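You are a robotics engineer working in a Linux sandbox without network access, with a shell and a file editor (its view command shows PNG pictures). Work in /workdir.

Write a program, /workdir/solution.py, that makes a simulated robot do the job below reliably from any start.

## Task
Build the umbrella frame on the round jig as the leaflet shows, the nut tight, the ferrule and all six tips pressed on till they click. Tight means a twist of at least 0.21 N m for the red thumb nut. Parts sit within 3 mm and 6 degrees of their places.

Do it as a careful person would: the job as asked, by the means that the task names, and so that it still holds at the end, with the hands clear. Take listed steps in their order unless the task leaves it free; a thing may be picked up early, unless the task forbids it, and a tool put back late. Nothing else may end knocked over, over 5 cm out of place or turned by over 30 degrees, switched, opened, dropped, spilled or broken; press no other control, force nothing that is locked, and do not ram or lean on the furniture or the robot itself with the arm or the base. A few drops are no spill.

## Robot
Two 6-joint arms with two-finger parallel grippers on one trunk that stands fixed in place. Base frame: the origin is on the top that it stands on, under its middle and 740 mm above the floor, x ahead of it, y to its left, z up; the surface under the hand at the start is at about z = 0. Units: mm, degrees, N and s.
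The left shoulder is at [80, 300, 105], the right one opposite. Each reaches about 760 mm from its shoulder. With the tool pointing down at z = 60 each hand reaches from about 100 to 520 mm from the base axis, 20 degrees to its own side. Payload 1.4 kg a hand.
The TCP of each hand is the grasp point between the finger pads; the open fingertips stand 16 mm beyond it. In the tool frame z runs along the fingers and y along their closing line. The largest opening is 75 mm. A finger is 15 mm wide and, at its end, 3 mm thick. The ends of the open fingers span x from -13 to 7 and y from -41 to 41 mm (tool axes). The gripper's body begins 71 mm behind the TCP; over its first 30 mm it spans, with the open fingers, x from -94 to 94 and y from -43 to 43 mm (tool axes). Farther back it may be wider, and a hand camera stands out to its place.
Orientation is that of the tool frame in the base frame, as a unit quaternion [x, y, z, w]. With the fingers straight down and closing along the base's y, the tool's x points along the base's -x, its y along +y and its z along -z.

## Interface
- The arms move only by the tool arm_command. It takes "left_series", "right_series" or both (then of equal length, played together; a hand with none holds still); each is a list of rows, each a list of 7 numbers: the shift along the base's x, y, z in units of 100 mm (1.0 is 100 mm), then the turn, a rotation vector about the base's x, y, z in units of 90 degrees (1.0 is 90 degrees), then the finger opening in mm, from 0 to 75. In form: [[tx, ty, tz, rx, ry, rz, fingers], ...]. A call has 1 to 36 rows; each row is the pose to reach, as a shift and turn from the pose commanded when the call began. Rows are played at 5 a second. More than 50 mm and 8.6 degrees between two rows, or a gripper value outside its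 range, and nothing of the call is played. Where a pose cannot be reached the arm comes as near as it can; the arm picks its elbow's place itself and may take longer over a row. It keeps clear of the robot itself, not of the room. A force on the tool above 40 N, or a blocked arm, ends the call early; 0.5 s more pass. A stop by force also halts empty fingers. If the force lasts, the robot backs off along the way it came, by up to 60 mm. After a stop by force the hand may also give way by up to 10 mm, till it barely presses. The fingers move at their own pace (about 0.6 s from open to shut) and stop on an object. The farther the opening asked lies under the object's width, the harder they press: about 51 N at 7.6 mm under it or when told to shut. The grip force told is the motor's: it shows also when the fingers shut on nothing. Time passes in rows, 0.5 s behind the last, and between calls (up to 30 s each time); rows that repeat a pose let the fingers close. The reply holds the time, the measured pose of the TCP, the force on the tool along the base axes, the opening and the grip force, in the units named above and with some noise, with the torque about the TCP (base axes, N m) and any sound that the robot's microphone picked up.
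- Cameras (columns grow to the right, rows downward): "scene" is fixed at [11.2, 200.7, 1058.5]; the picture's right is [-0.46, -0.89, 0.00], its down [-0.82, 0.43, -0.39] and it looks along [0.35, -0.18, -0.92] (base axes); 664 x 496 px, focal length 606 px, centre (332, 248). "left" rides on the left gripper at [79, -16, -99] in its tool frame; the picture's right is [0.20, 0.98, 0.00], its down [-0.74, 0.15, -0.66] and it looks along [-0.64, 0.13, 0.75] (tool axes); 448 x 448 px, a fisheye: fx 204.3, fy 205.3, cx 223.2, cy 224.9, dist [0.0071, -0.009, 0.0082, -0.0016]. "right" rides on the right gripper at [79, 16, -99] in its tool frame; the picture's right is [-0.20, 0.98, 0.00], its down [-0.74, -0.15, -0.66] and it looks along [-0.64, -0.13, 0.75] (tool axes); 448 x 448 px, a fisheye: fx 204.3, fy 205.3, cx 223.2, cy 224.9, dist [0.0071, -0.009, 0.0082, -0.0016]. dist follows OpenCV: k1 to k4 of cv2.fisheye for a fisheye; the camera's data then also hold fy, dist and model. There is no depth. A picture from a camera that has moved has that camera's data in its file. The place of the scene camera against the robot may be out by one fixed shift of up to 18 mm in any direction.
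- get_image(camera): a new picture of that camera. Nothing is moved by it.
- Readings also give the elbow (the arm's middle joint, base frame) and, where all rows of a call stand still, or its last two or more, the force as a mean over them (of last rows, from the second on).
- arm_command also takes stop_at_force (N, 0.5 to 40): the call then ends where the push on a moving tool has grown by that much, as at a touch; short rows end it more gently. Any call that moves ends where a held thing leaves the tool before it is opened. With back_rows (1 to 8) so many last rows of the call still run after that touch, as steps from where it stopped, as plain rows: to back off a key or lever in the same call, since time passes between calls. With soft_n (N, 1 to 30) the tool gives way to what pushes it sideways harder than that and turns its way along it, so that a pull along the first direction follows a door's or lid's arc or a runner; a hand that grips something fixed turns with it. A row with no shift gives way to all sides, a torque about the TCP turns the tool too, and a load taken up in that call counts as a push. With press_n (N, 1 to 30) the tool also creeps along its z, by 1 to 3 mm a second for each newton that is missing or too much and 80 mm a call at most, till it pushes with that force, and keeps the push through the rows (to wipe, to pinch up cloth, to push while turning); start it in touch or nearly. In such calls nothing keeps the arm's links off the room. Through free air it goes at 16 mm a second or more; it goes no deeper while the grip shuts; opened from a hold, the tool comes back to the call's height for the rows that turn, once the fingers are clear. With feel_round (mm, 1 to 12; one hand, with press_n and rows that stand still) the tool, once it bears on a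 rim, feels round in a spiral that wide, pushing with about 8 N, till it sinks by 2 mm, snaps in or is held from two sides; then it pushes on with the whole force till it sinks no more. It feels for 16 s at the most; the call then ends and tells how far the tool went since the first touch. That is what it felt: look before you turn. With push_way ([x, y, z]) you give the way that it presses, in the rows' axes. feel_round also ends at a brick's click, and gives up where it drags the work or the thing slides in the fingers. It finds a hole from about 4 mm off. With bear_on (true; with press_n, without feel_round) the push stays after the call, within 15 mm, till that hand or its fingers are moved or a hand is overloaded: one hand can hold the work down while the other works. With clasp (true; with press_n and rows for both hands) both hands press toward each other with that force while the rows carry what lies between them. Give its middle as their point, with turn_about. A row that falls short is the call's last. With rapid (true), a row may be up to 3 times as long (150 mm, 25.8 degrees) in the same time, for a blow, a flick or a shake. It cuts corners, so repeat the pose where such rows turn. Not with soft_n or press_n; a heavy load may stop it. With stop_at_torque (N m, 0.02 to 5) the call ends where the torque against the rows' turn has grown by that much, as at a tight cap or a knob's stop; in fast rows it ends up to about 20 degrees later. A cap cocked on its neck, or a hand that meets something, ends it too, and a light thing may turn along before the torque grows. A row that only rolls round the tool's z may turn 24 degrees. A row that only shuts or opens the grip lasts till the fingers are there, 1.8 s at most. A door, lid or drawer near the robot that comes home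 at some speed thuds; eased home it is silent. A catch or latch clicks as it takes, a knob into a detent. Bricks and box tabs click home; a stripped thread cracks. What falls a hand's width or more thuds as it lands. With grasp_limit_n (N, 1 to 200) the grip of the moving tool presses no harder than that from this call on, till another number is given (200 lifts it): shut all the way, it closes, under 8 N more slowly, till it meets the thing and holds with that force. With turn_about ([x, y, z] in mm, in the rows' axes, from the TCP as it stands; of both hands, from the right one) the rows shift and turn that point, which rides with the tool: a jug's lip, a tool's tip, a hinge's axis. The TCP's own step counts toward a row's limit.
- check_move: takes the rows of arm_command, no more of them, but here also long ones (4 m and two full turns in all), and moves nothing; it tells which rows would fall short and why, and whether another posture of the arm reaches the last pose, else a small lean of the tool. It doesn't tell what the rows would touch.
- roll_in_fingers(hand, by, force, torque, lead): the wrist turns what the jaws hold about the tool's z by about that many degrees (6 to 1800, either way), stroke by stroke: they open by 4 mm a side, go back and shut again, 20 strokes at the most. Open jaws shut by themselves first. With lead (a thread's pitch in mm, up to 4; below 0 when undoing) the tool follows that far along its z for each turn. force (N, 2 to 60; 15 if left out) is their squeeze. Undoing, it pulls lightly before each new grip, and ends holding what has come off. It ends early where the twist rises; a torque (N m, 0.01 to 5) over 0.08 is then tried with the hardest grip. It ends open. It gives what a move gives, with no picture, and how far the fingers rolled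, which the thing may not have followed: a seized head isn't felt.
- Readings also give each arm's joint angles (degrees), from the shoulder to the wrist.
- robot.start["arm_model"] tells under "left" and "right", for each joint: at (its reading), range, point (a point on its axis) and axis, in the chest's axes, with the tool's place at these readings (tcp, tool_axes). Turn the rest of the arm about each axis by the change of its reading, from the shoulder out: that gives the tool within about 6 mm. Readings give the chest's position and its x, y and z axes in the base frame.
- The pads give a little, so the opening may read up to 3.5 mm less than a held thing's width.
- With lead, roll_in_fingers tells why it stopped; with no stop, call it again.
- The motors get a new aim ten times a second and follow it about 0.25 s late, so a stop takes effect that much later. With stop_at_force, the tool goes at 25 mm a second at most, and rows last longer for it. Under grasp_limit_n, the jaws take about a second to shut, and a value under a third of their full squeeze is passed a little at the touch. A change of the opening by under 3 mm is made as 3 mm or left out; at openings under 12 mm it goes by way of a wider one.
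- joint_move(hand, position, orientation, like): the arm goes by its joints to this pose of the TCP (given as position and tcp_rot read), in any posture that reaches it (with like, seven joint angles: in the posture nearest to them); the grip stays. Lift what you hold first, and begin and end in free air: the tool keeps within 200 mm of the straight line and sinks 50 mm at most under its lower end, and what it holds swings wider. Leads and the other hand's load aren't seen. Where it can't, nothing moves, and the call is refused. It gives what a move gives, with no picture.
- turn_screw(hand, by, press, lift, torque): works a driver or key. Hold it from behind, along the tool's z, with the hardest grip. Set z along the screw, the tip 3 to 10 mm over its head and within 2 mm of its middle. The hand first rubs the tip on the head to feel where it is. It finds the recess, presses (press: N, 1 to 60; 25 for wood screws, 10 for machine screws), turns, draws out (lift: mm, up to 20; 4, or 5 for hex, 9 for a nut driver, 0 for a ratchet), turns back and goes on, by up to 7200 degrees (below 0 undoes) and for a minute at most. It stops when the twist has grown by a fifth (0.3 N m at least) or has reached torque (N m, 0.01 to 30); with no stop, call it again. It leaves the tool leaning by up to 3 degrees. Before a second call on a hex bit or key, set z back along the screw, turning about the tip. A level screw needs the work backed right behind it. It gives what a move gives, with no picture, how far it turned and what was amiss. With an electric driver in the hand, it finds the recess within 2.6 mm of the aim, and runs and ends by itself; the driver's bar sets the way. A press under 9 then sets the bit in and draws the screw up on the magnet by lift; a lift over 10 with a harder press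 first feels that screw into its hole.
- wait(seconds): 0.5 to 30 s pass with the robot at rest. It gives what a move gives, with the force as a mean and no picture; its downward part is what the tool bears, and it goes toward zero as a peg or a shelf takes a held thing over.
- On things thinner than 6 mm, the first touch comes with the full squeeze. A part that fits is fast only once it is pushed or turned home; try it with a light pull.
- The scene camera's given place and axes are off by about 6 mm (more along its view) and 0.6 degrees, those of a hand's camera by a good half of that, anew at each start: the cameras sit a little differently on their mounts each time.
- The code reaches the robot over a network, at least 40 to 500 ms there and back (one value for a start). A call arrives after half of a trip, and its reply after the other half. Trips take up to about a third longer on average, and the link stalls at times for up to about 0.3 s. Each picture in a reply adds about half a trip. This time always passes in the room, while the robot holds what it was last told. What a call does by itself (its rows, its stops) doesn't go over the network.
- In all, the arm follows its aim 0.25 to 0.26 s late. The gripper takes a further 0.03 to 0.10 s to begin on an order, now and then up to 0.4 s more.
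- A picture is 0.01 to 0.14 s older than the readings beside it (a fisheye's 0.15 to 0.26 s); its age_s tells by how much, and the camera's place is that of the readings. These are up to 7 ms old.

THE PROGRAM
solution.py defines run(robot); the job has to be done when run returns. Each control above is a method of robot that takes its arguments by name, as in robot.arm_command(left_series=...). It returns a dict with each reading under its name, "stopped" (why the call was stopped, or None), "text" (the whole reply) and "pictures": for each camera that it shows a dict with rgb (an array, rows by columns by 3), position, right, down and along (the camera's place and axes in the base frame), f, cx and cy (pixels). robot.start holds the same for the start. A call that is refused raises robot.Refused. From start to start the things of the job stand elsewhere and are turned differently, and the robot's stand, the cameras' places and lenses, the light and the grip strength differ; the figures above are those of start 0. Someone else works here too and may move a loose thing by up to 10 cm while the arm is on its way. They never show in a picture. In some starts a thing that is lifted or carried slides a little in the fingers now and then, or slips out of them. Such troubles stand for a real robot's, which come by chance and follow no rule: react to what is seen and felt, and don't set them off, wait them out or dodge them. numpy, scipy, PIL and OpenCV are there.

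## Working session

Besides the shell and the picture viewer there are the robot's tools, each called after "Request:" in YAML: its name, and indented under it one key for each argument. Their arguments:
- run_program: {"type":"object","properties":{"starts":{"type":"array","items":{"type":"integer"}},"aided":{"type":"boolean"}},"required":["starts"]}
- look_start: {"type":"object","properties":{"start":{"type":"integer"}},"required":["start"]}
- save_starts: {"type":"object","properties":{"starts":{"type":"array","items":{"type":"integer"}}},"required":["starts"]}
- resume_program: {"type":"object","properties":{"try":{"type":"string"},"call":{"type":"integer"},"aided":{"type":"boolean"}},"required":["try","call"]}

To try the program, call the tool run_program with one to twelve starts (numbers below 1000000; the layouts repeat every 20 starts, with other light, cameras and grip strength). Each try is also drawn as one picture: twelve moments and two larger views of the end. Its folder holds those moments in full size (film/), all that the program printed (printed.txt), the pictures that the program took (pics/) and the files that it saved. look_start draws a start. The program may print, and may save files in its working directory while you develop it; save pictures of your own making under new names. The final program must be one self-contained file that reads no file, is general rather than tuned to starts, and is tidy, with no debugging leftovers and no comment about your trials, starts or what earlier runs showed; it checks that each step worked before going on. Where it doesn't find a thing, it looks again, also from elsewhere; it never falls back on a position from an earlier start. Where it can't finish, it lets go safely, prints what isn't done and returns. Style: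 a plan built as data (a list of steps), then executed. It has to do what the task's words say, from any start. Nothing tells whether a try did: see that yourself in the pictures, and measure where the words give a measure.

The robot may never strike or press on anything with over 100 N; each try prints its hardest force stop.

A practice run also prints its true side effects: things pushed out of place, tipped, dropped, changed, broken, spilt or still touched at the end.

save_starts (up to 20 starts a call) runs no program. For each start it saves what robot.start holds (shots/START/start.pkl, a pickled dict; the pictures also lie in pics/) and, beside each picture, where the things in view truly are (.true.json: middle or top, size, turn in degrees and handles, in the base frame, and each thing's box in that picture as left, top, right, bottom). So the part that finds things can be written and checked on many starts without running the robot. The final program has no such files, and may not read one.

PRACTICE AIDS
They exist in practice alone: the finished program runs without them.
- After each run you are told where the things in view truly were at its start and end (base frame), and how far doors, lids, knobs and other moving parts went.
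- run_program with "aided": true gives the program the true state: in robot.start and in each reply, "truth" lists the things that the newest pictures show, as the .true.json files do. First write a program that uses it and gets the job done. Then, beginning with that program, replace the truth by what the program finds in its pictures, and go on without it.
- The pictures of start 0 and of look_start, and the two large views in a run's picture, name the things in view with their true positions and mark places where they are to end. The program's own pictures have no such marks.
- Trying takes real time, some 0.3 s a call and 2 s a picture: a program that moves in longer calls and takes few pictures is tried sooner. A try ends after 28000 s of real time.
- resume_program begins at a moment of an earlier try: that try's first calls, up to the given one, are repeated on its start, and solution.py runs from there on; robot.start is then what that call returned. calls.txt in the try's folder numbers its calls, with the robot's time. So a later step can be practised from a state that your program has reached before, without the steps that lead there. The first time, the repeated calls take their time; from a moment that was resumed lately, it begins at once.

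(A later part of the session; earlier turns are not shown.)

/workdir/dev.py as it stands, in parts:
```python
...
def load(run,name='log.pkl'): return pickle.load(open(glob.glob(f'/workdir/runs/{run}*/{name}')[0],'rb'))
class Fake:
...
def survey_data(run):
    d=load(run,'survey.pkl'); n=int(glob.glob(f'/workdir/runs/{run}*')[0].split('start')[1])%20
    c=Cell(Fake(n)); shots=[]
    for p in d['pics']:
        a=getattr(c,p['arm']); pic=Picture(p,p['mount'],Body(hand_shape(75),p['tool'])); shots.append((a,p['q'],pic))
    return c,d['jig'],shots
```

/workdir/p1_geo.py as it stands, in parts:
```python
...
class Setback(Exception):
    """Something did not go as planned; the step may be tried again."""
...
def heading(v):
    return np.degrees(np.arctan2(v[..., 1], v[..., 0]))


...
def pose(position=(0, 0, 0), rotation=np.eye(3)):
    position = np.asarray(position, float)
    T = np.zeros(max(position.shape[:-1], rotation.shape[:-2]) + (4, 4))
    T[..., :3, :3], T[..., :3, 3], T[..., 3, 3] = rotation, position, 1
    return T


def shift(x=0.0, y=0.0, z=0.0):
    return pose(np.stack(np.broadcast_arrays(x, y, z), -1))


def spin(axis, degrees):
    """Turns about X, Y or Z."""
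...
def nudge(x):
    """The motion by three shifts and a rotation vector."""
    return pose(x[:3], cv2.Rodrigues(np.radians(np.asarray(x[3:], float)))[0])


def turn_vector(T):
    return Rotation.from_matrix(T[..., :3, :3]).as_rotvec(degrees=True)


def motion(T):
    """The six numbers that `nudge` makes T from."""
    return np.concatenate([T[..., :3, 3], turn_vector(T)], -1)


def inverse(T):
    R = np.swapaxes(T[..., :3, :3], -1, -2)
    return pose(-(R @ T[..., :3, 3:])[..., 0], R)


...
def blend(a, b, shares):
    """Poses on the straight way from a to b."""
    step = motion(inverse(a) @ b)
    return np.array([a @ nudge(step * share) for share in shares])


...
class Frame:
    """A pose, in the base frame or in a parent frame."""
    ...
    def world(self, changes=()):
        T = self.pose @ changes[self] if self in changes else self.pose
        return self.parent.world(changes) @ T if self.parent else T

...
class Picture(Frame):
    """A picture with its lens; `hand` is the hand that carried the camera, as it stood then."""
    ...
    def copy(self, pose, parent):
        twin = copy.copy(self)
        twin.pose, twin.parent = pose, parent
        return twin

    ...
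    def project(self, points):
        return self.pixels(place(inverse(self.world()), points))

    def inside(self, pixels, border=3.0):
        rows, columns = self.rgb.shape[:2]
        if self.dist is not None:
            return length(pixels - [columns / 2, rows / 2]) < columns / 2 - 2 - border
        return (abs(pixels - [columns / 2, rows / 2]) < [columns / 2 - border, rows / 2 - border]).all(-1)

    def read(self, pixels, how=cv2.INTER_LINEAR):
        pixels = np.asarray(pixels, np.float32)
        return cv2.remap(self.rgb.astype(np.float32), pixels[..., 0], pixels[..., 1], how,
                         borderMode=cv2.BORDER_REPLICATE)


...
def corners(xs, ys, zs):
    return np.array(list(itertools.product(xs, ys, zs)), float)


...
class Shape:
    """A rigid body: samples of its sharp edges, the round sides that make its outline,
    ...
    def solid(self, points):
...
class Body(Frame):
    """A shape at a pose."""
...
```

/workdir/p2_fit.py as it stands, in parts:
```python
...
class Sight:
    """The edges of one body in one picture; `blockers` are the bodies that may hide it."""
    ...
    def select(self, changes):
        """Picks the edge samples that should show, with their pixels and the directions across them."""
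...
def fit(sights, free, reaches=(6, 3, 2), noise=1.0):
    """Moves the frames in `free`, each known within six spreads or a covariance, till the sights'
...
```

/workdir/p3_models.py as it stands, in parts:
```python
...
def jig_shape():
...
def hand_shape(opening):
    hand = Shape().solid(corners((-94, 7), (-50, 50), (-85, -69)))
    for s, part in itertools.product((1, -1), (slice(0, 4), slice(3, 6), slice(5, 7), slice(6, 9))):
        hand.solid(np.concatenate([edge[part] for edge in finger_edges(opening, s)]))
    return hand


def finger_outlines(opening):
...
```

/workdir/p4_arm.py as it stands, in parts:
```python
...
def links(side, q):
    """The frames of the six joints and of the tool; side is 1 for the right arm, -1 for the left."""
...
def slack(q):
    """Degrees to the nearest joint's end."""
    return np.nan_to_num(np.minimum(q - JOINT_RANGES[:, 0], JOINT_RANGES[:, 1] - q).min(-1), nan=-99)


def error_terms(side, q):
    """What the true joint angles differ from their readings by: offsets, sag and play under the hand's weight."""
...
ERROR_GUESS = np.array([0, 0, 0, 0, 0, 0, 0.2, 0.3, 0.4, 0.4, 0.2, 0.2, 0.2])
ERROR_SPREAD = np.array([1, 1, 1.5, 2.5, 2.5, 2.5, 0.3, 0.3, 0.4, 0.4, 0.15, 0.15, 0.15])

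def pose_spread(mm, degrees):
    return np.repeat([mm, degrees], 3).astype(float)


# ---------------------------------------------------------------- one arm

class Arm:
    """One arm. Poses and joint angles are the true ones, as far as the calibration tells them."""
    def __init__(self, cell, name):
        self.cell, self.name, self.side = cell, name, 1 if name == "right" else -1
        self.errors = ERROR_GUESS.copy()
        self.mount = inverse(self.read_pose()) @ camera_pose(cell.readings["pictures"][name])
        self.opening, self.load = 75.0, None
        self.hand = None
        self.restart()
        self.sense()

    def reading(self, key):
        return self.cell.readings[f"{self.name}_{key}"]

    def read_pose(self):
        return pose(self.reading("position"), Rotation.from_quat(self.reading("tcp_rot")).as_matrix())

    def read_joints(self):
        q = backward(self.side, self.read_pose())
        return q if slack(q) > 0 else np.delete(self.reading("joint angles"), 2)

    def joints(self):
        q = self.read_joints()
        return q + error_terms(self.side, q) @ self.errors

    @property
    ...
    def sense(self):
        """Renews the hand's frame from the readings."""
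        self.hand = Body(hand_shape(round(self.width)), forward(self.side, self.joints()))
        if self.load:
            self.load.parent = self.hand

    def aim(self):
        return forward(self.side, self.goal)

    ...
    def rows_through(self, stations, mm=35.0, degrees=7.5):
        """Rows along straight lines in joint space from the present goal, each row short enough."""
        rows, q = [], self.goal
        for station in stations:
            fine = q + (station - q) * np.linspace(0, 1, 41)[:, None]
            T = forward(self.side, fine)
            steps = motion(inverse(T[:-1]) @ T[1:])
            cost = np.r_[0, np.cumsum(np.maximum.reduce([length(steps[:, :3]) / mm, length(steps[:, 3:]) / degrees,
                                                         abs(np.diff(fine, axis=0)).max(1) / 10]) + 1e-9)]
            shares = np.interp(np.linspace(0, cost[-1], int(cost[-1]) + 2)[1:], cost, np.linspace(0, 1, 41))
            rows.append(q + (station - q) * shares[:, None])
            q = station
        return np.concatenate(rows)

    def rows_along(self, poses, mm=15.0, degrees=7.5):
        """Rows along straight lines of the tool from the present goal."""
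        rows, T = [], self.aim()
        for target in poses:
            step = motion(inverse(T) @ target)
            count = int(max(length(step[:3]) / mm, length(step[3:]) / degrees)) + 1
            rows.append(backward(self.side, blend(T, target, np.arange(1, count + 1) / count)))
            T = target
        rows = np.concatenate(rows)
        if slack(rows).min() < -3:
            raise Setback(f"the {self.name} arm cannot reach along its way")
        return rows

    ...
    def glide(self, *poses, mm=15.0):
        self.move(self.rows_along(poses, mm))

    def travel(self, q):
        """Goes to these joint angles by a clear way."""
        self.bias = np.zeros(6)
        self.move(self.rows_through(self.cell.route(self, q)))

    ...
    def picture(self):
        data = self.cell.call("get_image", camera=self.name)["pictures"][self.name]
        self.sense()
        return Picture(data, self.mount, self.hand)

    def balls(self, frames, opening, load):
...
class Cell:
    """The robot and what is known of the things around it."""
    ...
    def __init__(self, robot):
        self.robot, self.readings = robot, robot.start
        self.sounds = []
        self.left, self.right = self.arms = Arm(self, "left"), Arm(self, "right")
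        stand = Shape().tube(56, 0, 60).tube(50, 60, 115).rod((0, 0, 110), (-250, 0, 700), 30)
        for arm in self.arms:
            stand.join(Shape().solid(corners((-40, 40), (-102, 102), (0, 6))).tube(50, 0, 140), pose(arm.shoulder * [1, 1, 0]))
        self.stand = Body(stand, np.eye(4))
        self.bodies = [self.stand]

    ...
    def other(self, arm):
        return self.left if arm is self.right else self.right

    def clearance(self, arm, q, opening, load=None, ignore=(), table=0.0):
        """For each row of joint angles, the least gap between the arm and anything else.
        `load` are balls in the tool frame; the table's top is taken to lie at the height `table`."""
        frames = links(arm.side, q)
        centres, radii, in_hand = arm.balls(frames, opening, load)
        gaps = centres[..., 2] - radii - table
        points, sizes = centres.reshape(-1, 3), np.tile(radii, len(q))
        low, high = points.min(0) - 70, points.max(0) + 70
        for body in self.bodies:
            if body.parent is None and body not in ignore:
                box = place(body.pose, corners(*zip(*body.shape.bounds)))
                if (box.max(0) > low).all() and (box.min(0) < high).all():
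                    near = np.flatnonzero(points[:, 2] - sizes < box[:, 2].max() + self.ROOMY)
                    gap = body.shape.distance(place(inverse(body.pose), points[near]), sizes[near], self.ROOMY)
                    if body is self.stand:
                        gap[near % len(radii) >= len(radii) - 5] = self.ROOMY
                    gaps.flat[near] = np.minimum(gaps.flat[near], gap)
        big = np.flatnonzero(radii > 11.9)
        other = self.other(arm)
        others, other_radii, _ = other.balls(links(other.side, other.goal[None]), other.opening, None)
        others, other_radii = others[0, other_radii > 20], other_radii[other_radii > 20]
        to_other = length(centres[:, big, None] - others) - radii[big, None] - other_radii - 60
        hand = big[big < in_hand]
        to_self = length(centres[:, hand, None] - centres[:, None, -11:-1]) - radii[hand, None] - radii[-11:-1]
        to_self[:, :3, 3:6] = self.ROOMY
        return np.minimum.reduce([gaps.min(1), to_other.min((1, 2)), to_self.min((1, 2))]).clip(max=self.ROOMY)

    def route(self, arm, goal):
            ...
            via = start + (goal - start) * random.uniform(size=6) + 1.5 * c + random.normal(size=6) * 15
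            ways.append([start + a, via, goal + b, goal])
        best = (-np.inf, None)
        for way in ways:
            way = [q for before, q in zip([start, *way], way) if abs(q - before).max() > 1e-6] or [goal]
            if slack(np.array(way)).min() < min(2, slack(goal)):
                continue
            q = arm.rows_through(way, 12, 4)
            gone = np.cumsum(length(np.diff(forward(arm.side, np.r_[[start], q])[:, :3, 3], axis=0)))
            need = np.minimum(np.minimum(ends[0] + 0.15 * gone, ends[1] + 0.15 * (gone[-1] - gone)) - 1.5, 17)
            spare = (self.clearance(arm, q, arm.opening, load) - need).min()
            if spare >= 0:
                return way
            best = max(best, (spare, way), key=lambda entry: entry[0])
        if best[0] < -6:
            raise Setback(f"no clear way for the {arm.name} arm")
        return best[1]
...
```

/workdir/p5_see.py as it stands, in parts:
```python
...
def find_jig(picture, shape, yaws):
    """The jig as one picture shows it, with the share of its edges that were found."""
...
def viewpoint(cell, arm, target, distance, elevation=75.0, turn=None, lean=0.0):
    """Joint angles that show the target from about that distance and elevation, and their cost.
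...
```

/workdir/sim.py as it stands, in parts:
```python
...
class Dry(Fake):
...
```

```bash
cd /workdir; cat p5_see.py t2.py dev.py sim.py
```

```text
from p4_arm import *


# ---------------------------------------------------------------- views of the table from above

class Chart:
    """A grid of places on the table."""

    def __init__(self, low, high, step):
        self.step = step
        self.places = np.stack(np.meshgrid(*(np.arange(a, b, step) for a, b in zip(low, high)), indexing="ij"), -1)

    def points(self, height):
        return np.concatenate([self.places, np.full(self.places.shape[:2] + (1,), float(height))], -1)

    def view(self, picture, height, blockers=()):
        """The picture's colours on a level plane, and how well it shows each place there."""
        points, eye = self.points(height), picture.world()[:3, 3]
        pixels, far = picture.project(points), length(points - eye)
        steep = (eye[2] - height) / far
        seen = picture.inside(pixels, 1) & (steep > 0.35)
        for body in [picture.parent, *blockers]:
            seen[seen] = ~body.hides(eye, points[seen], 1.5)
        return picture.read(pixels), seen * (steep * 200 / np.maximum(far, 150)) ** 2


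TABLE = Chart((-20, -570), (720, 570), 3.0)


def find_jig(picture, shape, yaws):
    """The jig as one picture shows it, with the share of its edges that were found."""
    rgb, weight = TABLE.view(picture, 9)
    green = ((rgb[..., 1] > 1.12 * rgb[..., 0]) & (rgb[..., 1] > 0.9 * rgb[..., 2]) & (rgb[..., 1] > 20)) - 0.4
    radius = length(np.stack(np.meshgrid(*[np.arange(-135, 136, TABLE.step)] * 2), -1))
    score = cv2.filter2D(green * (weight > 0), -1, (radius < 118) * 1.0 - (radius > 118) * (radius < 135),
                         borderType=cv2.BORDER_CONSTANT)
    centre = TABLE.places[np.unravel_index(score.argmax(), score.shape)]
    tries = []
    for yaw in yaws:
        jig = Body(shape, shift(*centre) @ spin(Z, yaw))
        sight = Sight(picture, jig, [picture.parent])
        fit([sight], {jig: pose_spread(12, 3)}, (15, 11, 8, 5, 3, 2))
        tries.append((sight.match, jig))
    return max(tries, key=lambda entry: entry[0])


def viewpoint(cell, arm, target, distance, elevation=75.0, turn=None, lean=0.0):
    """Joint angles that show the target from about that distance and elevation, and their cost.
    `turn` is the camera's heading against the arm's, and `lean` tilts the hand sideways."""
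    turns, tilts, above, scale = (a.ravel() for a in np.meshgrid(
        np.arange(-110, 111, 10.0), np.arange(-30, 61, 7.5), (8, 18, 28, 38), (0.8, 0.9, 1, 1.15, 1.3, 1.5)))
    tools = spin(Z, heading(target - arm.shoulder) + turns) @ spin(Y, -tilts) @ spin(X, lean) @ spin(Y, 180)
    rays = (tools @ arm.mount @ spin(X, above))[:, :3, 2]
    tools[:, :3, 3] = target - rays * (distance * scale)[:, None] - (tools @ arm.mount)[:, :3, 3]
    q = backward(arm.side, tools)
    cost = (((np.degrees(np.arcsin(-rays[:, 2])) - elevation) / 15) ** 2 + ((scale - 1) / 0.2) ** 2
            + ((above - 25) / 15) ** 2 + (length(q - arm.goal) / 120 if turn is None else ((turns - turn) / 15) ** 2))
    order = np.flatnonzero(slack(q) > 5)
    order = order[np.argsort(cost[order])]
    for batch in np.array_split(order, len(order) // 60 + 1)[:30] if len(order) else ():
        clear = batch[cell.clearance(arm, q[batch], arm.opening) > 18]
        if len(clear):
            return q[clear[0]], cost[clear[0]]
    return None, np.inf


# ---------------------------------------------------------------- calibration

def find_mount(arm, pictures):
    """Where the camera sits on the hand, from the outlines of the open fingers."""
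    tries = []
    for start in [(0, 0, 0), (0, 5, 0), (0, -5, 0), (4, 0, 3), (-4, 0, -3)]:
        mount, fingers = Frame(shift(*start) @ arm.mount), Body(finger_outlines(75), np.eye(4))
        sights = [Sight(picture.copy(np.eye(4), mount), fingers) for picture in pictures]
        fit(sights, {mount: pose_spread(4, 0.3)}, (10, 6, 3, 2))
        tries.append((np.mean([sight.match for sight in sights]), mount.pose))
    match, mount = max(tries, key=lambda entry: entry[0])
    if match < 0.6:
        raise Setback(f"the {arm.name} camera does not show the fingers")
    return mount


def calibrate(cell, jig, samples):
    """Fits the arms' errors and the jig's place to samples (arm, read joints, the jig in the camera's frame)."""
    data = []
    for arm in cell.arms:
        own = [sample for sample in samples if sample[0] is arm]
        if own:
            q, seen = (np.array([sample[k] for sample in own]) for k in (1, 2))
            data.append((arm, q, error_terms(arm.side, q), inverse(seen)))
    count = len(ERROR_GUESS)

    def residuals(x):
        out, T = [], jig.pose @ shift(x[0], x[1]) @ spin(Z, x[2])
        for y, (arm, q, terms, cameras) in zip(x[3:].reshape(-1, count + 6), data):
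            tools = forward(arm.side, q + terms @ (ERROR_GUESS + y[:count] * ERROR_SPREAD))
            misses = motion(inverse(T @ cameras) @ tools @ arm.fitted_mount @ nudge(y[count:] * MOUNT_SPREAD))
            out.append((misses / pose_spread(0.7, 0.15)).ravel())
        return np.concatenate(out + [x[3:] * 0.7])

    result = least_squares(residuals, np.zeros(3 + len(data) * (count + 6)), loss="soft_l1", f_scale=2, max_nfev=25)
    x = result.x
    jig.pose = jig.pose @ shift(x[0], x[1]) @ spin(Z, x[2])
    for y, (arm, *_) in zip(x[3:].reshape(-1, count + 6), data):
        errors = ERROR_GUESS + y[:count] * ERROR_SPREAD
        arm.goal = arm.goal + error_terms(arm.side, arm.goal) @ (errors - arm.errors)
        arm.errors, arm.mount = errors, arm.fitted_mount @ nudge(y[count:] * MOUNT_SPREAD)
        arm.sense()
    return result


MOUNT_SPREAD = pose_spread(0.4, 0.25)


def rise(cell, arm):
    """Lifts the hand straight off the things around it, tilting it as far as the arm needs."""
    start = arm.aim()
    for tilt in range(10, 50, 2):
        top = shift(z=200 - start[2, 3]) @ start @ spin(Y, -tilt)
        if slack(backward(arm.side, top)) > 8:
            return arm.glide(top, mm=20)
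    raise Setback(f"the {arm.name} arm cannot rise")


def park(arm):
    arm.travel(np.array([-15, -15, 85, 80, 90, 0.0]))


JIG_VIEWS = [(0, 50, 0, 340), (-60, 55, 0, 300), (-25, 40, 20, 310), (25, 70, -20, 290), (65, 55, 0, 300), (0, 35, 0, 320)]


def survey(cell):
    unknown = Shape().solid(corners((-20, 800), (-800, 800), (0, 45))).solid(corners((180, 520), (-280, 200), (0, 125)))
    unknown.solid(corners((320, 520), (170, 520), (0, 155)))
    unknown.solid(np.r_[corners((460, 800), (-400, 300), (0,)), corners((590, 800), (-400, 300), (320,))])
    unknown = Body(unknown, np.eye(4))
    for arm in cell.arms:
        rise(cell, arm)
    cell.bodies.append(unknown)
    for arm in cell.arms:
        park(arm)
    jig, samples, shots = Body(jig_shape(), shift(350, -40)), [], []
    for arm in cell.right, cell.left:
        for turn, elevation, lean, distance in JIG_VIEWS:
            q, _ = viewpoint(cell, arm, jig.pose[:3, 3], distance, elevation, turn, lean)
            if q is None:
                print('no view', turn)
                continue
            arm.travel(q)
            picture = arm.picture()
            shots.append((arm, arm.read_joints(), picture))
            yaw = heading(jig.pose[:, 0])
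            match, seen = find_jig(picture, jig.shape, yaw + np.array([-4, 0, 4]) if samples else np.arange(0, 60, 5))
            print(arm.name, q.round(), 'jig', round(match, 2), motion(seen.pose).round(1))
            if match > 0.6:
                if not samples:
                    jig.pose = shift(*seen.pose[:2, 3]) @ spin(Z, heading(seen.pose[:, 0]))
                samples.append((arm, arm.read_joints(), inverse(picture.world()) @ seen.pose))
        arm.fitted_mount = find_mount(arm, [p for a, _, p in shots if a is arm])
        r = calibrate(cell, jig, samples)
        print(arm.errors.round(2), motion(arm.mount @ inverse(arm.fitted_mount)).round(2), r.fun[:6 * len(samples)].reshape(-1, 6).std(0).round(2), motion(jig.pose).round(1))
        for x, y in [(130, 100), (250, 380), (480, 380), (560, 230), (300, 170)]:
            q, cost = viewpoint(cell, arm, np.array([x, -arm.side * y, 0.0]), 280)
            print(x, y, None if q is None else q.round(), cost)
            if q is not None:
                arm.travel(q)
                shots.append((arm, arm.read_joints(), arm.picture()))
        park(arm)
    for arm, q, picture in shots:
        picture.pose, picture.parent.pose = arm.mount, forward(arm.side, q + error_terms(arm.side, q) @ arm.errors)
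    return jig, samples, shots
import pickle,time
def run(robot):
    cv2.setNumThreads(1); t=time.time(); c=time.process_time()
    np.set_printoptions(suppress=True,linewidth=170)
    cell=Cell(robot); jig,samples,shots=survey(cell)
    pickle.dump(dict(jig=jig.pose,pics=[dict(arm=a.name,q=q,rgb=p.rgb,f=p.focal[0],fy=p.focal[1],cx=p.centre[0],cy=p.centre[1],dist=p.dist,mount=p.pose,tool=p.parent.pose) for a,q,p in shots]),open('survey.pkl','wb'))
    print('real',time.time()-t,'cpu',time.process_time()-c,'clock',cell.readings['clock'])
from p4_arm import *
import pickle,glob,time
from montage import montage
np.set_printoptions(precision=2,suppress=True,linewidth=170)
def save(ims,cols,name='v/a.png'): cv2.imwrite('/workdir/'+name,montage([np.ascontiguousarray(i[:,:,::-1]) for i in ims],cols))
def crop(pic,box=None,k=2,gain=1.3):
    if box is None: box=(0,0,pic.rgb.shape[1],330)
    x0,y0,x1,y1=box
    M=np.array([[k,0,-x0*k],[0,k,-y0*k]],float)
    im=cv2.warpAffine(pic.rgb,M,(int(round((x1-x0)*k)),int(round((y1-y0)*k))),flags=cv2.INTER_CUBIC)
    im=np.ascontiguousarray((255*(im/255.)**(1/gain)).astype(np.uint8))
    def dots(uv,col=(255,0,0),r=1):
        for u,v in np.atleast_2d(uv):
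            if abs(u)<5000 and abs(v)<5000: cv2.circle(im,(int(round((u-x0)*k*16)),int(round((v-y0)*k*16))),int(r*16),col,-1,cv2.LINE_AA,4)
    return im,dots
def draw(sights,box=None,k=2,gain=1.3,r=1,text=None,on=None):
    pic=sights[0].picture
    for s in sights: s.search({},2); s.misses(np.zeros(len(s.points)),.8)
    if box=='auto':
        u=np.concatenate([s.pixels for s in (on or sights)]+[np.zeros((0,2))])
        if not len(u): u=np.array([[0,0],[448,448.]])
        c=(u.max(0)+u.min(0))/2; h=(u.max(0)-u.min(0)).max()/2+8
        box=(*(c-h),*(c+h)); k=k/(2*h)
    im,dots=crop(pic,box,k,gain)
    for s in sights:
        if r: dots(s.pixels[s.trust>0.12],(0,255,255),r); dots(s.pixels[s.trust<=0.12],(255,0,0),r)
    if text: cv2.putText(im,str(text),(3,18),0,.6,(255,255,0),2)
    return im
def rms(s): return np.sqrt(np.average(s.miss**2,weights=s.trust+1e-9)) if len(s.miss) else 0
def load(run,name='log.pkl'): return pickle.load(open(glob.glob(f'/workdir/runs/{run}*/{name}')[0],'rb'))
class Fake:
    class Refused(Exception): pass
    def __init__(s,n): s.start=pickle.load(open(f'/workdir/shots/{n}/start.pkl','rb'))
def survey_data(run):
    d=load(run,'survey.pkl'); n=int(glob.glob(f'/workdir/runs/{run}*')[0].split('start')[1])%20
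    c=Cell(Fake(n)); shots=[]
    for p in d['pics']:
        a=getattr(c,p['arm']); pic=Picture(p,p['mount'],Body(hand_shape(75),p['tool'])); shots.append((a,p['q'],pic))
    return c,d['jig'],shots
"""Offline stand-in that replays one fixed picture, to shake out coding errors."""
from dev import *
class Dry(Fake):
    def __init__(s,n):
        super().__init__(n); s.r=dict(s.start); s.T={h:pose(s.r[h+'_position'],Rotation.from_quat(s.r[h+'_tcp_rot']).as_matrix()) for h in('left','right')}
    def arm_command(s,**k):
        for h in s.T:
            if h+'_series' in k:
                rows=np.array(k[h+'_series']); P=np.array([pose(s.T[h][:3,3]+r[:3]*100,Rotation.from_rotvec(r[3:6]*90,degrees=True).as_matrix()@s.T[h][:3,:3]) for r in rows])
                m=motion(inverse(np.r_[[s.T[h]],P[:-1]])@P); assert length(m[:,:3]).max()<50 and length(m[:,3:]).max()<8.6 and len(rows)<=36
                s.T[h]=P[-1]; s.r[h+'_position']=P[-1][:3,3]; s.r[h+'_tcp_rot']=Rotation.from_matrix(P[-1][:3,:3]).as_quat(); s.r[h+'_grip_width']=rows[-1,6]
        s.r['stopped']=None; return dict(s.r)
    def get_image(s,camera): return {'pictures':{camera:s.start['pictures'][camera]}}
```

```bash
cd /workdir; cat c2.py; cat shots/9/pics/000_scene.true.json | head -c 3000; ls runs pics
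```

```text
from dev import *
D=pickle.load(open('c1.pkl','rb'))
for k in D: D[k]=(D[k][0],[s for s in D[k][1] if s[3]%11<6])
O=pickle.load(open('old/kin1.pkl','rb'))
for run in ('008_start0','008_start18'):
    S=[]
    for h,side in (('left',-1),('right',1)):
        for r in O[run,h][:35]:
            if r['m']>.8:
                T=r['T'].copy(); T[:3,3]*=1.024; S.append((h,backward(side,r['tool']),T,0,0,0,inverse(r['tool'])@r['given']))
    W=r['given']@T; D[run]=(shift(*W[:2,3])@spin(Z,heading(W[:,0])),S)
def model(run,extra,show=False):
    J,samples=D[run]; data=[]
    for h,side in (('left',-1),('right',1)):
        own=[s for s in samples if s[0]==h]; q=np.array([s[1] for s in own])
        data.append((side,q,error_terms(side,q),inverse(np.array([s[2] for s in own])),own[0][6]))
    n=13+6+12
    def res(x,raw=False):
        T=J@shift(x[0],x[1],x[4]*('z' in extra))@spin(Z,x[2]); out=[]
        for y,(side,q,terms,cams,mount) in zip(x[5:].reshape(2,n),data):
            cams=cams.copy(); cams[:,:3,3]*=1+x[3]/100*('scale' in extra)
            qq=q+terms@(ERROR_GUESS+y[:13]*ERROR_SPREAD)
            F=links(side,qq); tools=F[-1]
            if 'wrist' in extra: tools=F[4]@nudge(y[25:31]*pose_spread(3,1))@inverse(F[4])@tools
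            if 'base' in extra: B=shift(60,-300*side); tools=B@nudge(y[19:25]*pose_spread(3,1))@inverse(B)@tools
            if 'trunk' in extra: B=shift(0,0,105); tools=B@nudge(x[5:][19:25]*pose_spread(.1,1))@inverse(B)@tools
            for k in range(5):
                if f'j{k+1}' in extra: tools=F[k]@nudge(y[25:31]*pose_spread(.1,1))@inverse(F[k])@tools
            out.append(motion(inverse(T@cams)@tools@nudge(y[13:19]*pose_spread(3 if 'mount' in extra or '008' in run else .4,2 if 'rot' in extra else .25))@mount))
        o=np.concatenate(out)
        return o if raw else np.r_[(o/pose_spread(.7,.15)).ravel(),x[3:]*.7]
    r=least_squares(res,np.zeros(5+2*n),loss='soft_l1',f_scale=2); o=res(r.x,True)
    Y=r.x[5:].reshape(2,n); print(run,extra,'%.1f'%r.cost,o.std(0),Y[:,22:25].ravel() if extra in(('base',),('trunk',)) else Y[:,28:31].ravel())
    if show:
        for y in r.x[5:].reshape(2,n): print('    ',ERROR_GUESS+y[:13]*ERROR_SPREAD,'\n       ',y[13:])
        if show>1: print(np.c_[o,np.r_[data[0][1],data[1][1]].round()])
for run in D:
    for e in ((),('base',),('trunk',),('j1',),('j2',),('j3',),('j4',),('j5',)): model(run,e)
{"time_s": 0.0, "things": [{"name": "umbrella shaft", "centre": [450.0, 328.0, 81.0], "size": [22.0, 22.0, 141.0], "yaw": -90.0, "tilt": 0, "foot_top_z": [10.0, 151.0], "box": [421, 144, 431, 182]}, {"name": "black runner", "centre": [168.0, -178.0, 16.0], "size": [38.0, 38.0, 32.0], "yaw": 56.0, "tilt": 0, "foot_top_z": [0.0, 32.0], "box": [315, 287, 342, 320]}, {"name": "cream spacer", "centre": [281.0, 242.0, 10.0], "size": [21.0, 21.0, 20.0], "yaw": 117.0, "tilt": 0, "foot_top_z": [0.0, 20.0], "box": [350, 200, 361, 212]}, {"name": "white crown", "centre": [151.0, 38.0, 8.0], "size": [52.0, 60.0, 16.0], "yaw": 75.0, "tilt": 0, "foot_top_z":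 [0.0, 16.0], "box": [310, 243, 318, 259]}, {"name": "black rib", "centre": [159.0, -440.0, 20.0], "size": [8.0, 12.0, 133.0], "yaw": 106.0, "tilt": 90, "foot_top_z": [16.0, 24.0], "box": [323, 381, 387, 464]}, {"name": "black rib", "centre": [196.0, -432.0, 20.0], "size": [8.0, 12.0, 133.0], "yaw": 106.0, "tilt": 90, "foot_top_z": [16.0, 24.0], "box": [356, 375, 424, 455]}, {"name": "black rib", "centre": [233.0, -425.0, 20.0], "size": [8.0, 12.0, 133.0], "yaw": 106.0, "tilt": 90, "foot_top_z": [16.0, 24.0], "box": [387, 369, 460, 446]}, {"name": "black rib", "centre": [268.0, -409.0, 20.0], "size": [8.0, 12.0, 133.0], "yaw": 106.0, "tilt": 90, "foot_top_z": [16.0, 24.0], "box": [414, 359, 488, 432]}, {"name": "black rib", "centre": [306.0, -402.0, 20.0], "size": [8.0, 12.0, 133.0], "yaw": 106.0, "tilt": 90, "foot_top_z": [16.0, 24.0], "box": [443, 353, 521, 424]}, {"name": "black rib", "centre": [343.0, -394.0, 20.0], "size": [8.0, 12.0, 133.0], "yaw": 106.0, "tilt": 90, "foot_top_z": [16.0, 24.0], "box": [471, 348, 553, 416]}, {"name": "black cover", "centre": [349.0, 229.0, 4.0], "size": [50.0, 50.0, 8.0], "yaw": -129.0, "tilt": 0, "foot_top_z": [0.0, 8.0], "box": [377, 204, 397, 215]}, {"name": "blue washer", "centre": [226.0, 167.0, 4.0], "size": [32.0, 32.0, 8.0], "yaw": -110.0, "tilt": 0, "foot_top_z": [0.0, 8.0], "box": [325, 218, 342, 228]}, {"name": "yellow tip", "centre": [451.0, 283.0, 16.0], "size": [12.0, 12.0, 26.0], "yaw": -90.0, "tilt": 90, "foot_top_z": [8.0, 23.0], "box": [425, 191, 438, 197]}, {"name": "yellow tip", "centre": [451.0, 250.0, 16.0], "size": [12.0, 12.0, 26.0], "yaw": -90.0, "tilt": 90, "foot_top_z": [8.0, 23.0], "box": [429, 196, 443, 202]}, {"name": "yellow tip", "centre": [451.0, 217.0, 16.0], "size": [12.0, 12.0, 26.0], "yaw": -90.0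, "tilt": 90, "foot_top_z": [8.0, 23.0], "box": [433, 201, 447, 207]}, {"name": "yellow tip", "centre": [451.0, 184.0, 16.0], "size": [12.0, 12.0, 26.0], "yaw": -90.0, "tilt": 90, "foot_top_z": [8.0, 23.0], "box": [438, 206, 453, 213]}]}pics:

runs:
002_start1
003_start0
004_start9
005_start19
006_start19
007_start19
008_start0
008_start18
008_start3
009_start11
009_start16
009_start5
009_start9
```

View /workdir/start0/pics/000_scene.png

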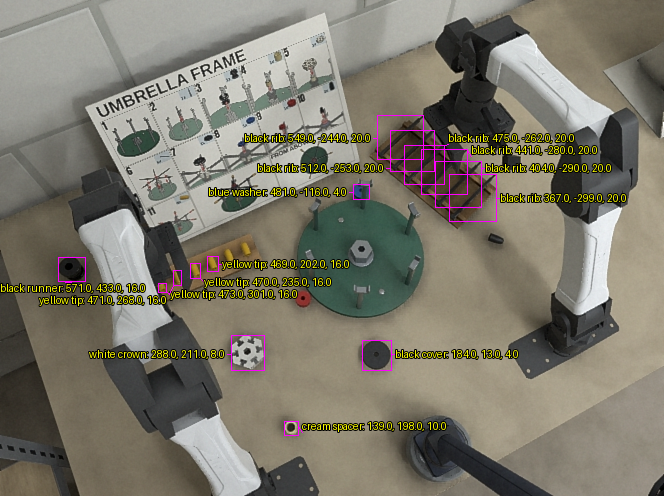

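```bash
cd /workdir; python3 - <<'E'
import re
s=open('p4_arm.py').read()
head,tail=s.split('# ---------------------------------------------------------------- one arm')
tail=tail.replace("self.hand = Body(hand_shape(round(self.width)), forward(self.side, self.joints()))","self.hand = Body(hand_shape(round(self.width)), self.forward(self.joints()))")
tail=tail.replace("return forward(self.side, self.goal)","return self.forward(self.goal)")
tail=tail.replace("T = forward(self.side, fine)","T = self.forward(fine)")
tail=tail.replace("rows.append(backward(self.side, blend(","rows.append(self.backward(blend(")
tail=tail.replace("frames = links(arm.side, q)","frames = arm.links(q)")
tail=tail.replace("links(other.side, other.goal[None])","other.links(other.goal[None])")
tail=tail.replace("forward(arm.side, np.r_[[start], q])","arm.forward(np.r_[[start], q])")
tail=tail.replace('''    def reading(self, key):''','''    def links(self, q):
        return [self.cell.trunk @ T for T in links(self.side, q)]

    def forward(self, q):
        return self.cell.trunk @ forward(self.side, q)

    def backward(self, T):
        return backward(self.side, inverse(self.cell.trunk) @ T)

    def reading(self, key):''')
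tail=tail.replace("        self.sounds = []\n","        self.sounds, self.trunk = [], trunk_pose(TRUNK_GUESS)\n")
head=head.replace('''

def pose_spread''','''TRUNK_GUESS, TRUNK_SPREAD = np.array([0, -0.9]), np.array([0.4, 0.7])


def trunk_pose(tilts):
    """The trunk's lean about the chest."""
    return shift(z=105) @ spin(X, tilts[0]) @ spin(Y, tilts[1]) @ shift(z=-105)


def pose_spread''')
open('p4_arm.py','w').write(head+'# ---------------------------------------------------------------- one arm'+tail)
s=open('p5_see.py').read()
s=s.replace("q = backward(arm.side, tools)","q = arm.backward(tools)").replace("slack(backward(arm.side, top))","slack(arm.backward(top))")
s=s.replace("forward(arm.side, q + error_terms(arm.side, q) @ arm.errors)","arm.forward(q + error_terms(arm.side, q) @ arm.errors)")
s=s.replace('''        for y, (arm, q, terms, cameras) in zip(x[3:].reshape(-1, count + 6), data):
            tools = forward(''','''        trunk = trunk_pose(TRUNK_GUESS + x[3:5] * TRUNK_SPREAD)
        for y, (arm, q, terms, cameras) in zip(x[5:].reshape(-1, count + 6), data):
            tools = trunk @ forward(''')
s=s.replace("np.zeros(3 + len(data)","np.zeros(5 + len(data)").replace('''    for y, (arm, *_) in zip(x[3:].reshape''','''    cell.trunk = trunk_pose(TRUNK_GUESS + x[3:5] * TRUNK_SPREAD)
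    for y, (arm, *_) in zip(x[5:].reshape''')
open('p5_see.py','w').write(s)
E
cat c1.py; python3 -c "
import json,glob
for n in (5,9,16):
    seen={}
    for f in sorted(glob.glob(f'shots/{n}/pics/000_*.true.json')):
        for t in json.load(open(f))['things']: seen[t['name'],tuple(t['centre'])]=t
    print(n,[(k[0].split()[-1],k[1][:2]) for k in seen if 'rib' not in k[0] and 'tip' not in k[0]])
"; cat runs/009_start9/printed.txt | tail -30; ls runs/009_start9
```

```text
from dev import *
from p5_see import *
import p5_see
S=jig_shape(); out={}
for run in ('009_start9','009_start5','009_start16'):
    c,J,shots=survey_data(run); res=[]; samples=[]
    for i,(a,q,p) in enumerate(shots):
        cal=Body(S,J.copy()); s=Sight(p,cal,[p.parent]); 
        if s.select({})<250: continue
        fit([s],{cal:pose_spread(5,1)},(5,3,2,2))
        if s.match>.75: samples.append((a.name,q,inverse(p.world())@cal.pose,i,s.match,rms(s),p.pose))
        if i%11<6:
            u=p.copy(a.mount,Body(hand_shape(75),forward(a.side,q+error_terms(a.side,q)@a.errors)))
            m,j=find_jig(u,S,[25,30,35]); res.append(m)
    print(run,np.array(res),len(samples)); out[run]=(J,samples)
pickle.dump(out,open('c1.pkl','wb'))
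5 [('shaft', (455.0, 350.0)), ('runner', (181.0, -78.0)), ('spacer', (230.0, 142.0)), ('crown', (337.0, 315.0)), ('cover', (298.0, 155.0)), ('washer', (526.0, 259.0))]
9 [('shaft', (450.0, 328.0)), ('runner', (168.0, -178.0)), ('spacer', (281.0, 242.0)), ('crown', (151.0, 38.0)), ('cover', (349.0, 229.0)), ('washer', (226.0, 167.0))]
16 [('shaft', (421.0, 209.0)), ('runner', (316.0, 175.0)), ('spacer', (213.0, 218.0)), ('crown', (125.0, -31.0)), ('cover', (572.0, 146.0)), ('washer', (406.0, 344.0))]
right [ 42. -15. 102.  63.  90.  -0.] jig 0.44 [ 288.1 -129.1   -7.6   -0.4    0.5   24.9]
right [ 61.  14.  77.  82. 119.  78.] jig 0.94 [ 314.2 -122.    -2.2   -2.1    2.7   30. ]
right [  9. -18. 109.  68.  68.  -6.] jig 0.8 [ 295.6 -106.7  -16.3    0.6    4.3   29.3]
right [ 57.   6.  88.  79. 110.   2.] jig 0.93 [ 310.1 -123.6   -4.7   -2.5    3.3   29.7]
right [ 21.  -1.  96.  81.  76. -74.] jig 0.94 [ 297.3 -116.3  -11.7   -1.5    4.9   29.5]
right [ 34. -43. 125.  60.  89.  -1.] jig 0.41 [ 291.1 -119.2   -7.4   -0.4   -0.8   28. ]
[-0.   -0.24 -1.57 -2.74 -0.4   1.01  0.88  0.09  0.5   0.15  0.2  -0.06  0.28] [-0.55  0.15 -0.04  0.66 -0.19 -0.59] [1.48 1.16 0.4  1.55 0.32 1.47] [327.5 -98.9   0.    0.    0.   29.1]
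130 100 [ 71. -11. 102.  81.  90.  -0.] 0.674474776222723
250 380 [-22. -12. 103.  81.  89.  -9.] 0.9725873705602093
480 380 [-40.  32.  76.  78.  60.  79.] 1.2124488536150357
560 230 [13. 32. 45. 82. 99. 23.] 3.284261105364458
300 170 [27.  2. 91. 81. 94. 28.] 0.668308417436124
left [56.  5. 84. 61. 90. -0.] jig 0.95 [299.2 -85.1  -8.3   1.7   0.4  27.3]
left [ 42.  31.  55.  80.  63. -61.] jig 0.94 [307.5 -81.8  -5.1   1.    0.8  27.4]
left [ 64.  -0.  99.  46.  98. -19.] jig 0.96 [304.3 -82.6  -8.8   2.1   0.3  27.5]
left [42. 23. 60. 77. 75. 16.] jig 0.97 [296.5 -89.2  -2.7   0.7   0.8  27.7]
left [ 69.  33.  52.  82. 126.  69.] jig 0.83 [298.9 -91.5  -4.7   2.3   0.7  27. ]
left [ 56.  -5. 104.  44.  90.  -0.] jig 0.95 [301.  -85.  -10.7   1.8   0.1  27.6]
[-1.02 -1.12  0.1  -1.36  0.5   2.11  0.44  0.41  0.79  0.21  0.2   0.1   0.22] [ 0.5  -0.27 -0.82 -0.01 -0.14  0.06] [1.07 1.94 0.42 1.01 1.29 1.03] [322.4 -93.3   0.    0.    0.   30.6]
130 100 [ 71. -12. 103.  82.  90.   0.] 0.5337860587225917
250 380 [-23. -13. 104.  82.  90.   0.] 0.9555601627205507
480 380 [-12.  22.  63.  72.  89.  -1.] 1.7062532884615698
560 230 [ 8. 26. 54. 77. 90.  0.] 2.6504126419716587
300 170 [28.  1. 91. 82. 94. 29.] 0.649209341415504
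real 43.80947756767273 cpu 4.141674045 clock 80.7
calls.txt
film
film.png
pics
printed.txt
solution.py
survey.pkl
```

```bash
cd /workdir; export OMP_NUM_THREADS=1; python3 - <<'E'
s=open('p5_see.py').read()
i=s.index('# ---------------------------------------------------------------- calibration')
s=s[:i]+'''# ---------------------------------------------------------------- calibration

MOUNT_SPREAD = pose_spread(0.4, 0.25)


def find_mount(arm, pictures):
    """Where the camera sits on the hand, from the outlines of the open fingers."""
    tries = []
    for start in [(0, 0, 0), (0, 5, 0), (0, -5, 0), (4, 0, 3), (-4, 0, -3)]:
        mount, fingers = Frame(shift(*start) @ arm.mount), Body(finger_outlines(75), np.eye(4))
        sights = [Sight(picture.copy(np.eye(4), mount), fingers) for picture in pictures]
        fit(sights, {mount: pose_spread(4, 0.3)}, (10, 6, 3, 2))
        tries.append((np.mean([sight.match for sight in sights]), mount.pose))
    match, mount = max(tries, key=lambda entry: entry[0])
    if match < 0.6:
        raise Setback(f"the {arm.name} camera does not show the fingers")
    return mount


def calibrate(cell, jig, samples):
    """Fits the trunk's lean, the arms' errors and the jig's place to the samples,
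    each a picture with the jig's pose in its camera's frame."""
    data = []
    for arm in cell.arms:
        own = [picture for picture in samples if picture.arm is arm]
        if own:
            q = np.array([picture.joints for picture in own])
            data.append((arm, q, error_terms(arm.side, q), inverse(np.array([samples[picture] for picture in own]))))

    def unpack(x):
        return (jig.pose @ shift(x[0], x[1]) @ spin(Z, x[2]), trunk_pose(TRUNK_GUESS + x[3:5] * TRUNK_SPREAD),
                [(ERROR_GUESS + y[6:] * ERROR_SPREAD, entry[0].seen_mount @ nudge(y[:6] * MOUNT_SPREAD))
                 for y, entry in zip(x[5:].reshape(len(data), -1), data)])

    def residuals(x):
        jig_pose, trunk, arms = unpack(x)
        misses = [motion(inverse(jig_pose @ cameras) @ trunk @ forward(arm.side, q + terms @ errors) @ mount)
                  for (errors, mount), (arm, q, terms, cameras) in zip(arms, data)]
        return np.r_[(np.concatenate(misses) / pose_spread(0.5, 0.12)).ravel(), x[3:] * 0.7]

    start = np.zeros(5 + len(data) * (6 + len(ERROR_GUESS)))
    rough = least_squares(residuals, start, max_nfev=10).x
    result = least_squares(residuals, rough, loss="soft_l1", f_scale=2, max_nfev=20)
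    jig.pose, cell.trunk, arms = unpack(result.x)
    for (errors, mount), (arm, *_) in zip(arms, data):
        arm.goal = arm.goal + error_terms(arm.side, arm.goal) @ (errors - arm.errors)
        arm.errors, arm.mount = errors, mount
    for arm in cell.arms:
        arm.sense()
    for picture in cell.pictures:
        arm = picture.arm
        picture.pose, picture.parent.pose = arm.mount, arm.forward(arm.true_joints(picture.joints))
    return result


def rise(arm):
    """Lifts the hand straight off the things around it, tilting it as far as the arm needs."""
    start = arm.aim()
    for tilt in range(10, 50, 2):
        top = shift(z=200 - start[2, 3]) @ start @ spin(Y, -tilt)
        if slack(arm.backward(top)) > 8:
            return arm.glide(top, mm=20)
    raise Setback(f"the {arm.name} arm cannot rise")


def park(arm):
    arm.travel(np.array([-15, -15, 85, 80, 90, 0.0]))


def look_at(cell, arm, target, distance, **how):
    """A picture of the target, or None if the arm has no view of it."""
    q = viewpoint(cell, arm, np.asarray(target, float), distance, **how)[0]
    if q is not None:
        arm.travel(q)
        cell.pictures.append(arm.picture())
        return cell.pictures[-1]


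JIG_VIEWS = [(0, 55, 0, 330), (-60, 55, 0, 290), (-25, 45, 20, 300), (25, 70, -20, 290), (65, 55, 0, 290), (0, 40, 0, 300)]
TABLE_VIEWS = [(130, 100), (250, 380), (480, 380), (560, 230), (300, 170)]


def survey(cell):
    unknown = Shape().solid(corners((-20, 800), (-800, 800), (0, 45))).solid(corners((180, 520), (-280, 200), (0, 125)))
    unknown.solid(corners((320, 520), (170, 520), (0, 155)))
    unknown.solid(np.r_[corners((460, 800), (-400, 300), (0,)), corners((590, 800), (-400, 300), (320,))])
    unknown = Body(unknown, np.eye(4))
    for arm in cell.arms:
        rise(arm)
    cell.bodies.append(unknown)
    for arm in cell.arms:
        park(arm)
    jig, samples = Body(jig_shape(), shift(350, -40)), {}
    for arm in cell.right, cell.left:
        for turn, elevation, lean, distance in JIG_VIEWS:
            picture = look_at(cell, arm, jig.pose[:3, 3] + 30 * Z, distance, elevation=elevation, turn=turn, lean=lean)
            if picture:
                yaws = heading(jig.pose[:, 0]) + np.array([-4, 0, 4]) if samples else np.arange(0, 60, 5)
                match, seen = find_jig(picture, jig.shape, yaws)
                if not samples:
                    jig.pose = shift(*seen.pose[:2, 3]) @ spin(Z, heading(seen.pose[:, 0]))
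                if match > 0.8:
                    samples[picture] = inverse(picture.world()) @ seen.pose
                    calibrate(cell, jig, samples)
        arm.seen_mount = find_mount(arm, [picture for picture in cell.pictures if picture.arm is arm])
        calibrate(cell, jig, samples)
        for x, y in TABLE_VIEWS:
            look_at(cell, arm, (x, -arm.side * y, 0), 280)
        park(arm)
    return jig, samples, unknown


def refine_calibration(cell, jig, samples):
    for picture in cell.pictures:
        seen = Body(jig.shape, jig.pose)
        sight = Sight(picture, seen, [picture.parent])
        if sight.select({}) > 300 and picture.inside(picture.project(jig.pose[:3, 3]), 70):
            fit([sight], {seen: pose_spread(5, 1)}, (6, 4, 2, 2))
            if sight.match > 0.8:
                samples[picture] = inverse(picture.world()) @ seen.pose
    return calibrate(cell, jig, samples)
'''
open('p5_see.py','w').write(s)
s=open('p4_arm.py').read()
s=s.replace('''        self.mount = inverse(self.read_pose())''','''        self.mount = self.seen_mount = inverse(self.read_pose())''')
s=s.replace('''    def joints(self):
        q = self.read_joints()
        return q + error_terms(self.side, q) @ self.errors
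''','''    def true_joints(self, q):
        return q + error_terms(self.side, q) @ self.errors

    def joints(self):
        return self.true_joints(self.read_joints())
''')
s=s.replace('''        return Picture(data, self.mount, self.hand)
''','''        picture = Picture(data, self.mount, self.hand)
        picture.arm, picture.joints = self, self.read_joints()
        return picture
''')
s=s.replace("self.bodies = [self.stand]","self.bodies, self.pictures = [self.stand], []")
open('p4_arm.py','w').write(s)
E
cat > t3.py <<'E'
import pickle,time
LOG=[]
_play=Arm.play
def play(self,path,**o):
    q0=self.read_joints(); c0=backward(self.side,self.commanded)
    r=_play(self,path,**o)
    LOG.append(dict(arm=self.name,q0=q0,c0=c0,path=path-error_terms(self.side,path)@self.errors+self.bias,c1=backward(self.side,self.commanded),q1=self.read_joints(),r=r,F=self.reading('ft_force'),M=self.reading('moment')))
    return r
Arm.play=play
def dump_survey(cell,jig,name='survey.pkl',**more):
    pickle.dump(dict(jig=jig.pose,trunk=cell.trunk,errors={a.name:(a.errors,a.mount,a.seen_mount) for a in cell.arms},log=LOG,**more,pics=[dict(arm=p.arm.name,q=p.joints,rgb=p.rgb,f=p.focal[0],fy=p.focal[1],cx=p.centre[0],cy=p.centre[1],dist=p.dist,mount=p.pose,tool=p.parent.pose) for p in cell.pictures]),open(name,'wb'))
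def run(robot):
    cv2.setNumThreads(1); t=time.time(); c=time.process_time()
    np.set_printoptions(suppress=True,linewidth=170)
    cell=Cell(robot); jig,samples,unknown=survey(cell); n=len(samples)
    r=refine_calibration(cell,jig,samples)
    print(n,len(samples),(r.fun[:6*len(samples)].reshape(-1,6).std(0)*pose_spread(.5,.12)).round(2),motion(jig.pose).round(1),turn_vector(cell.trunk).round(2))
    dump_survey(cell,jig)
    print('real %d cpu %d'%(time.time()-t,time.process_time()-c))
E
python3 - <<'E'
s=open('/workdir/dev.py').read()
i=s.index('def survey_data')
s=s[:i]+'''def survey_data(run,name='survey.pkl'):
    d=load(run,name); n=int(glob.glob(f'/workdir/runs/{run}*')[0].split('start')[1])%20
    c=Cell(Fake(n)); c.trunk=d['trunk']; c.n=n; c.d=d
    for a in c.arms: a.errors,a.mount,a.seen_mount=d['errors'][a.name]
    for p in d['pics']:
        pic=Picture(p,p['mount'],Body(hand_shape(75),p['tool'])); pic.arm=getattr(c,p['arm']); pic.joints=p['q']; c.pictures.append(pic)
    return c,Body(jig_shape(),d['jig'])
def truth(n):
    import json
    seen={}
    for f in sorted(glob.glob(f'/workdir/shots/{n%20}/pics/000_*.true.json')):
        for t in json.load(open(f))['things']: seen[t['name'],tuple(t['centre'])]=t
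    return list(seen.values())
'''
open('/workdir/dev.py','w').write(s)
E
ALARM=600 ./build.sh p1_geo.py p2_fit.py p3_models.py p4_arm.py p5_see.py t3.py; python3 -m pyflakes solution.py 2>&1 | head; cd /tmp && timeout 300 python3 -c "
import sys; sys.path.insert(0,'/workdir')
import sim, solution
try: solution.run(sim.Dry(9))
except Exception as e:
    import traceback; traceback.print_exc()
" 2>&1 | tail -8
```

```text
python3.13: No module named pyflakes
           ~~~~~~^^^^^^^^^^^^^^^^^^^^^^^^^^^^^^
  File "/workdir/solution.py", line 913, in residuals
    jig_pose, trunk, arms = unpack(x)
                            ~~~~~~^^^
  File "/workdir/solution.py", line 910, in unpack
    for y, entry in zip(x[5:].reshape(len(data), -1), data)])
                        ~~~~~~~~~~~~~^^^^^^^^^^^^^^^
ValueError: cannot reshape array of size 0 into shape (0,newaxis)
```

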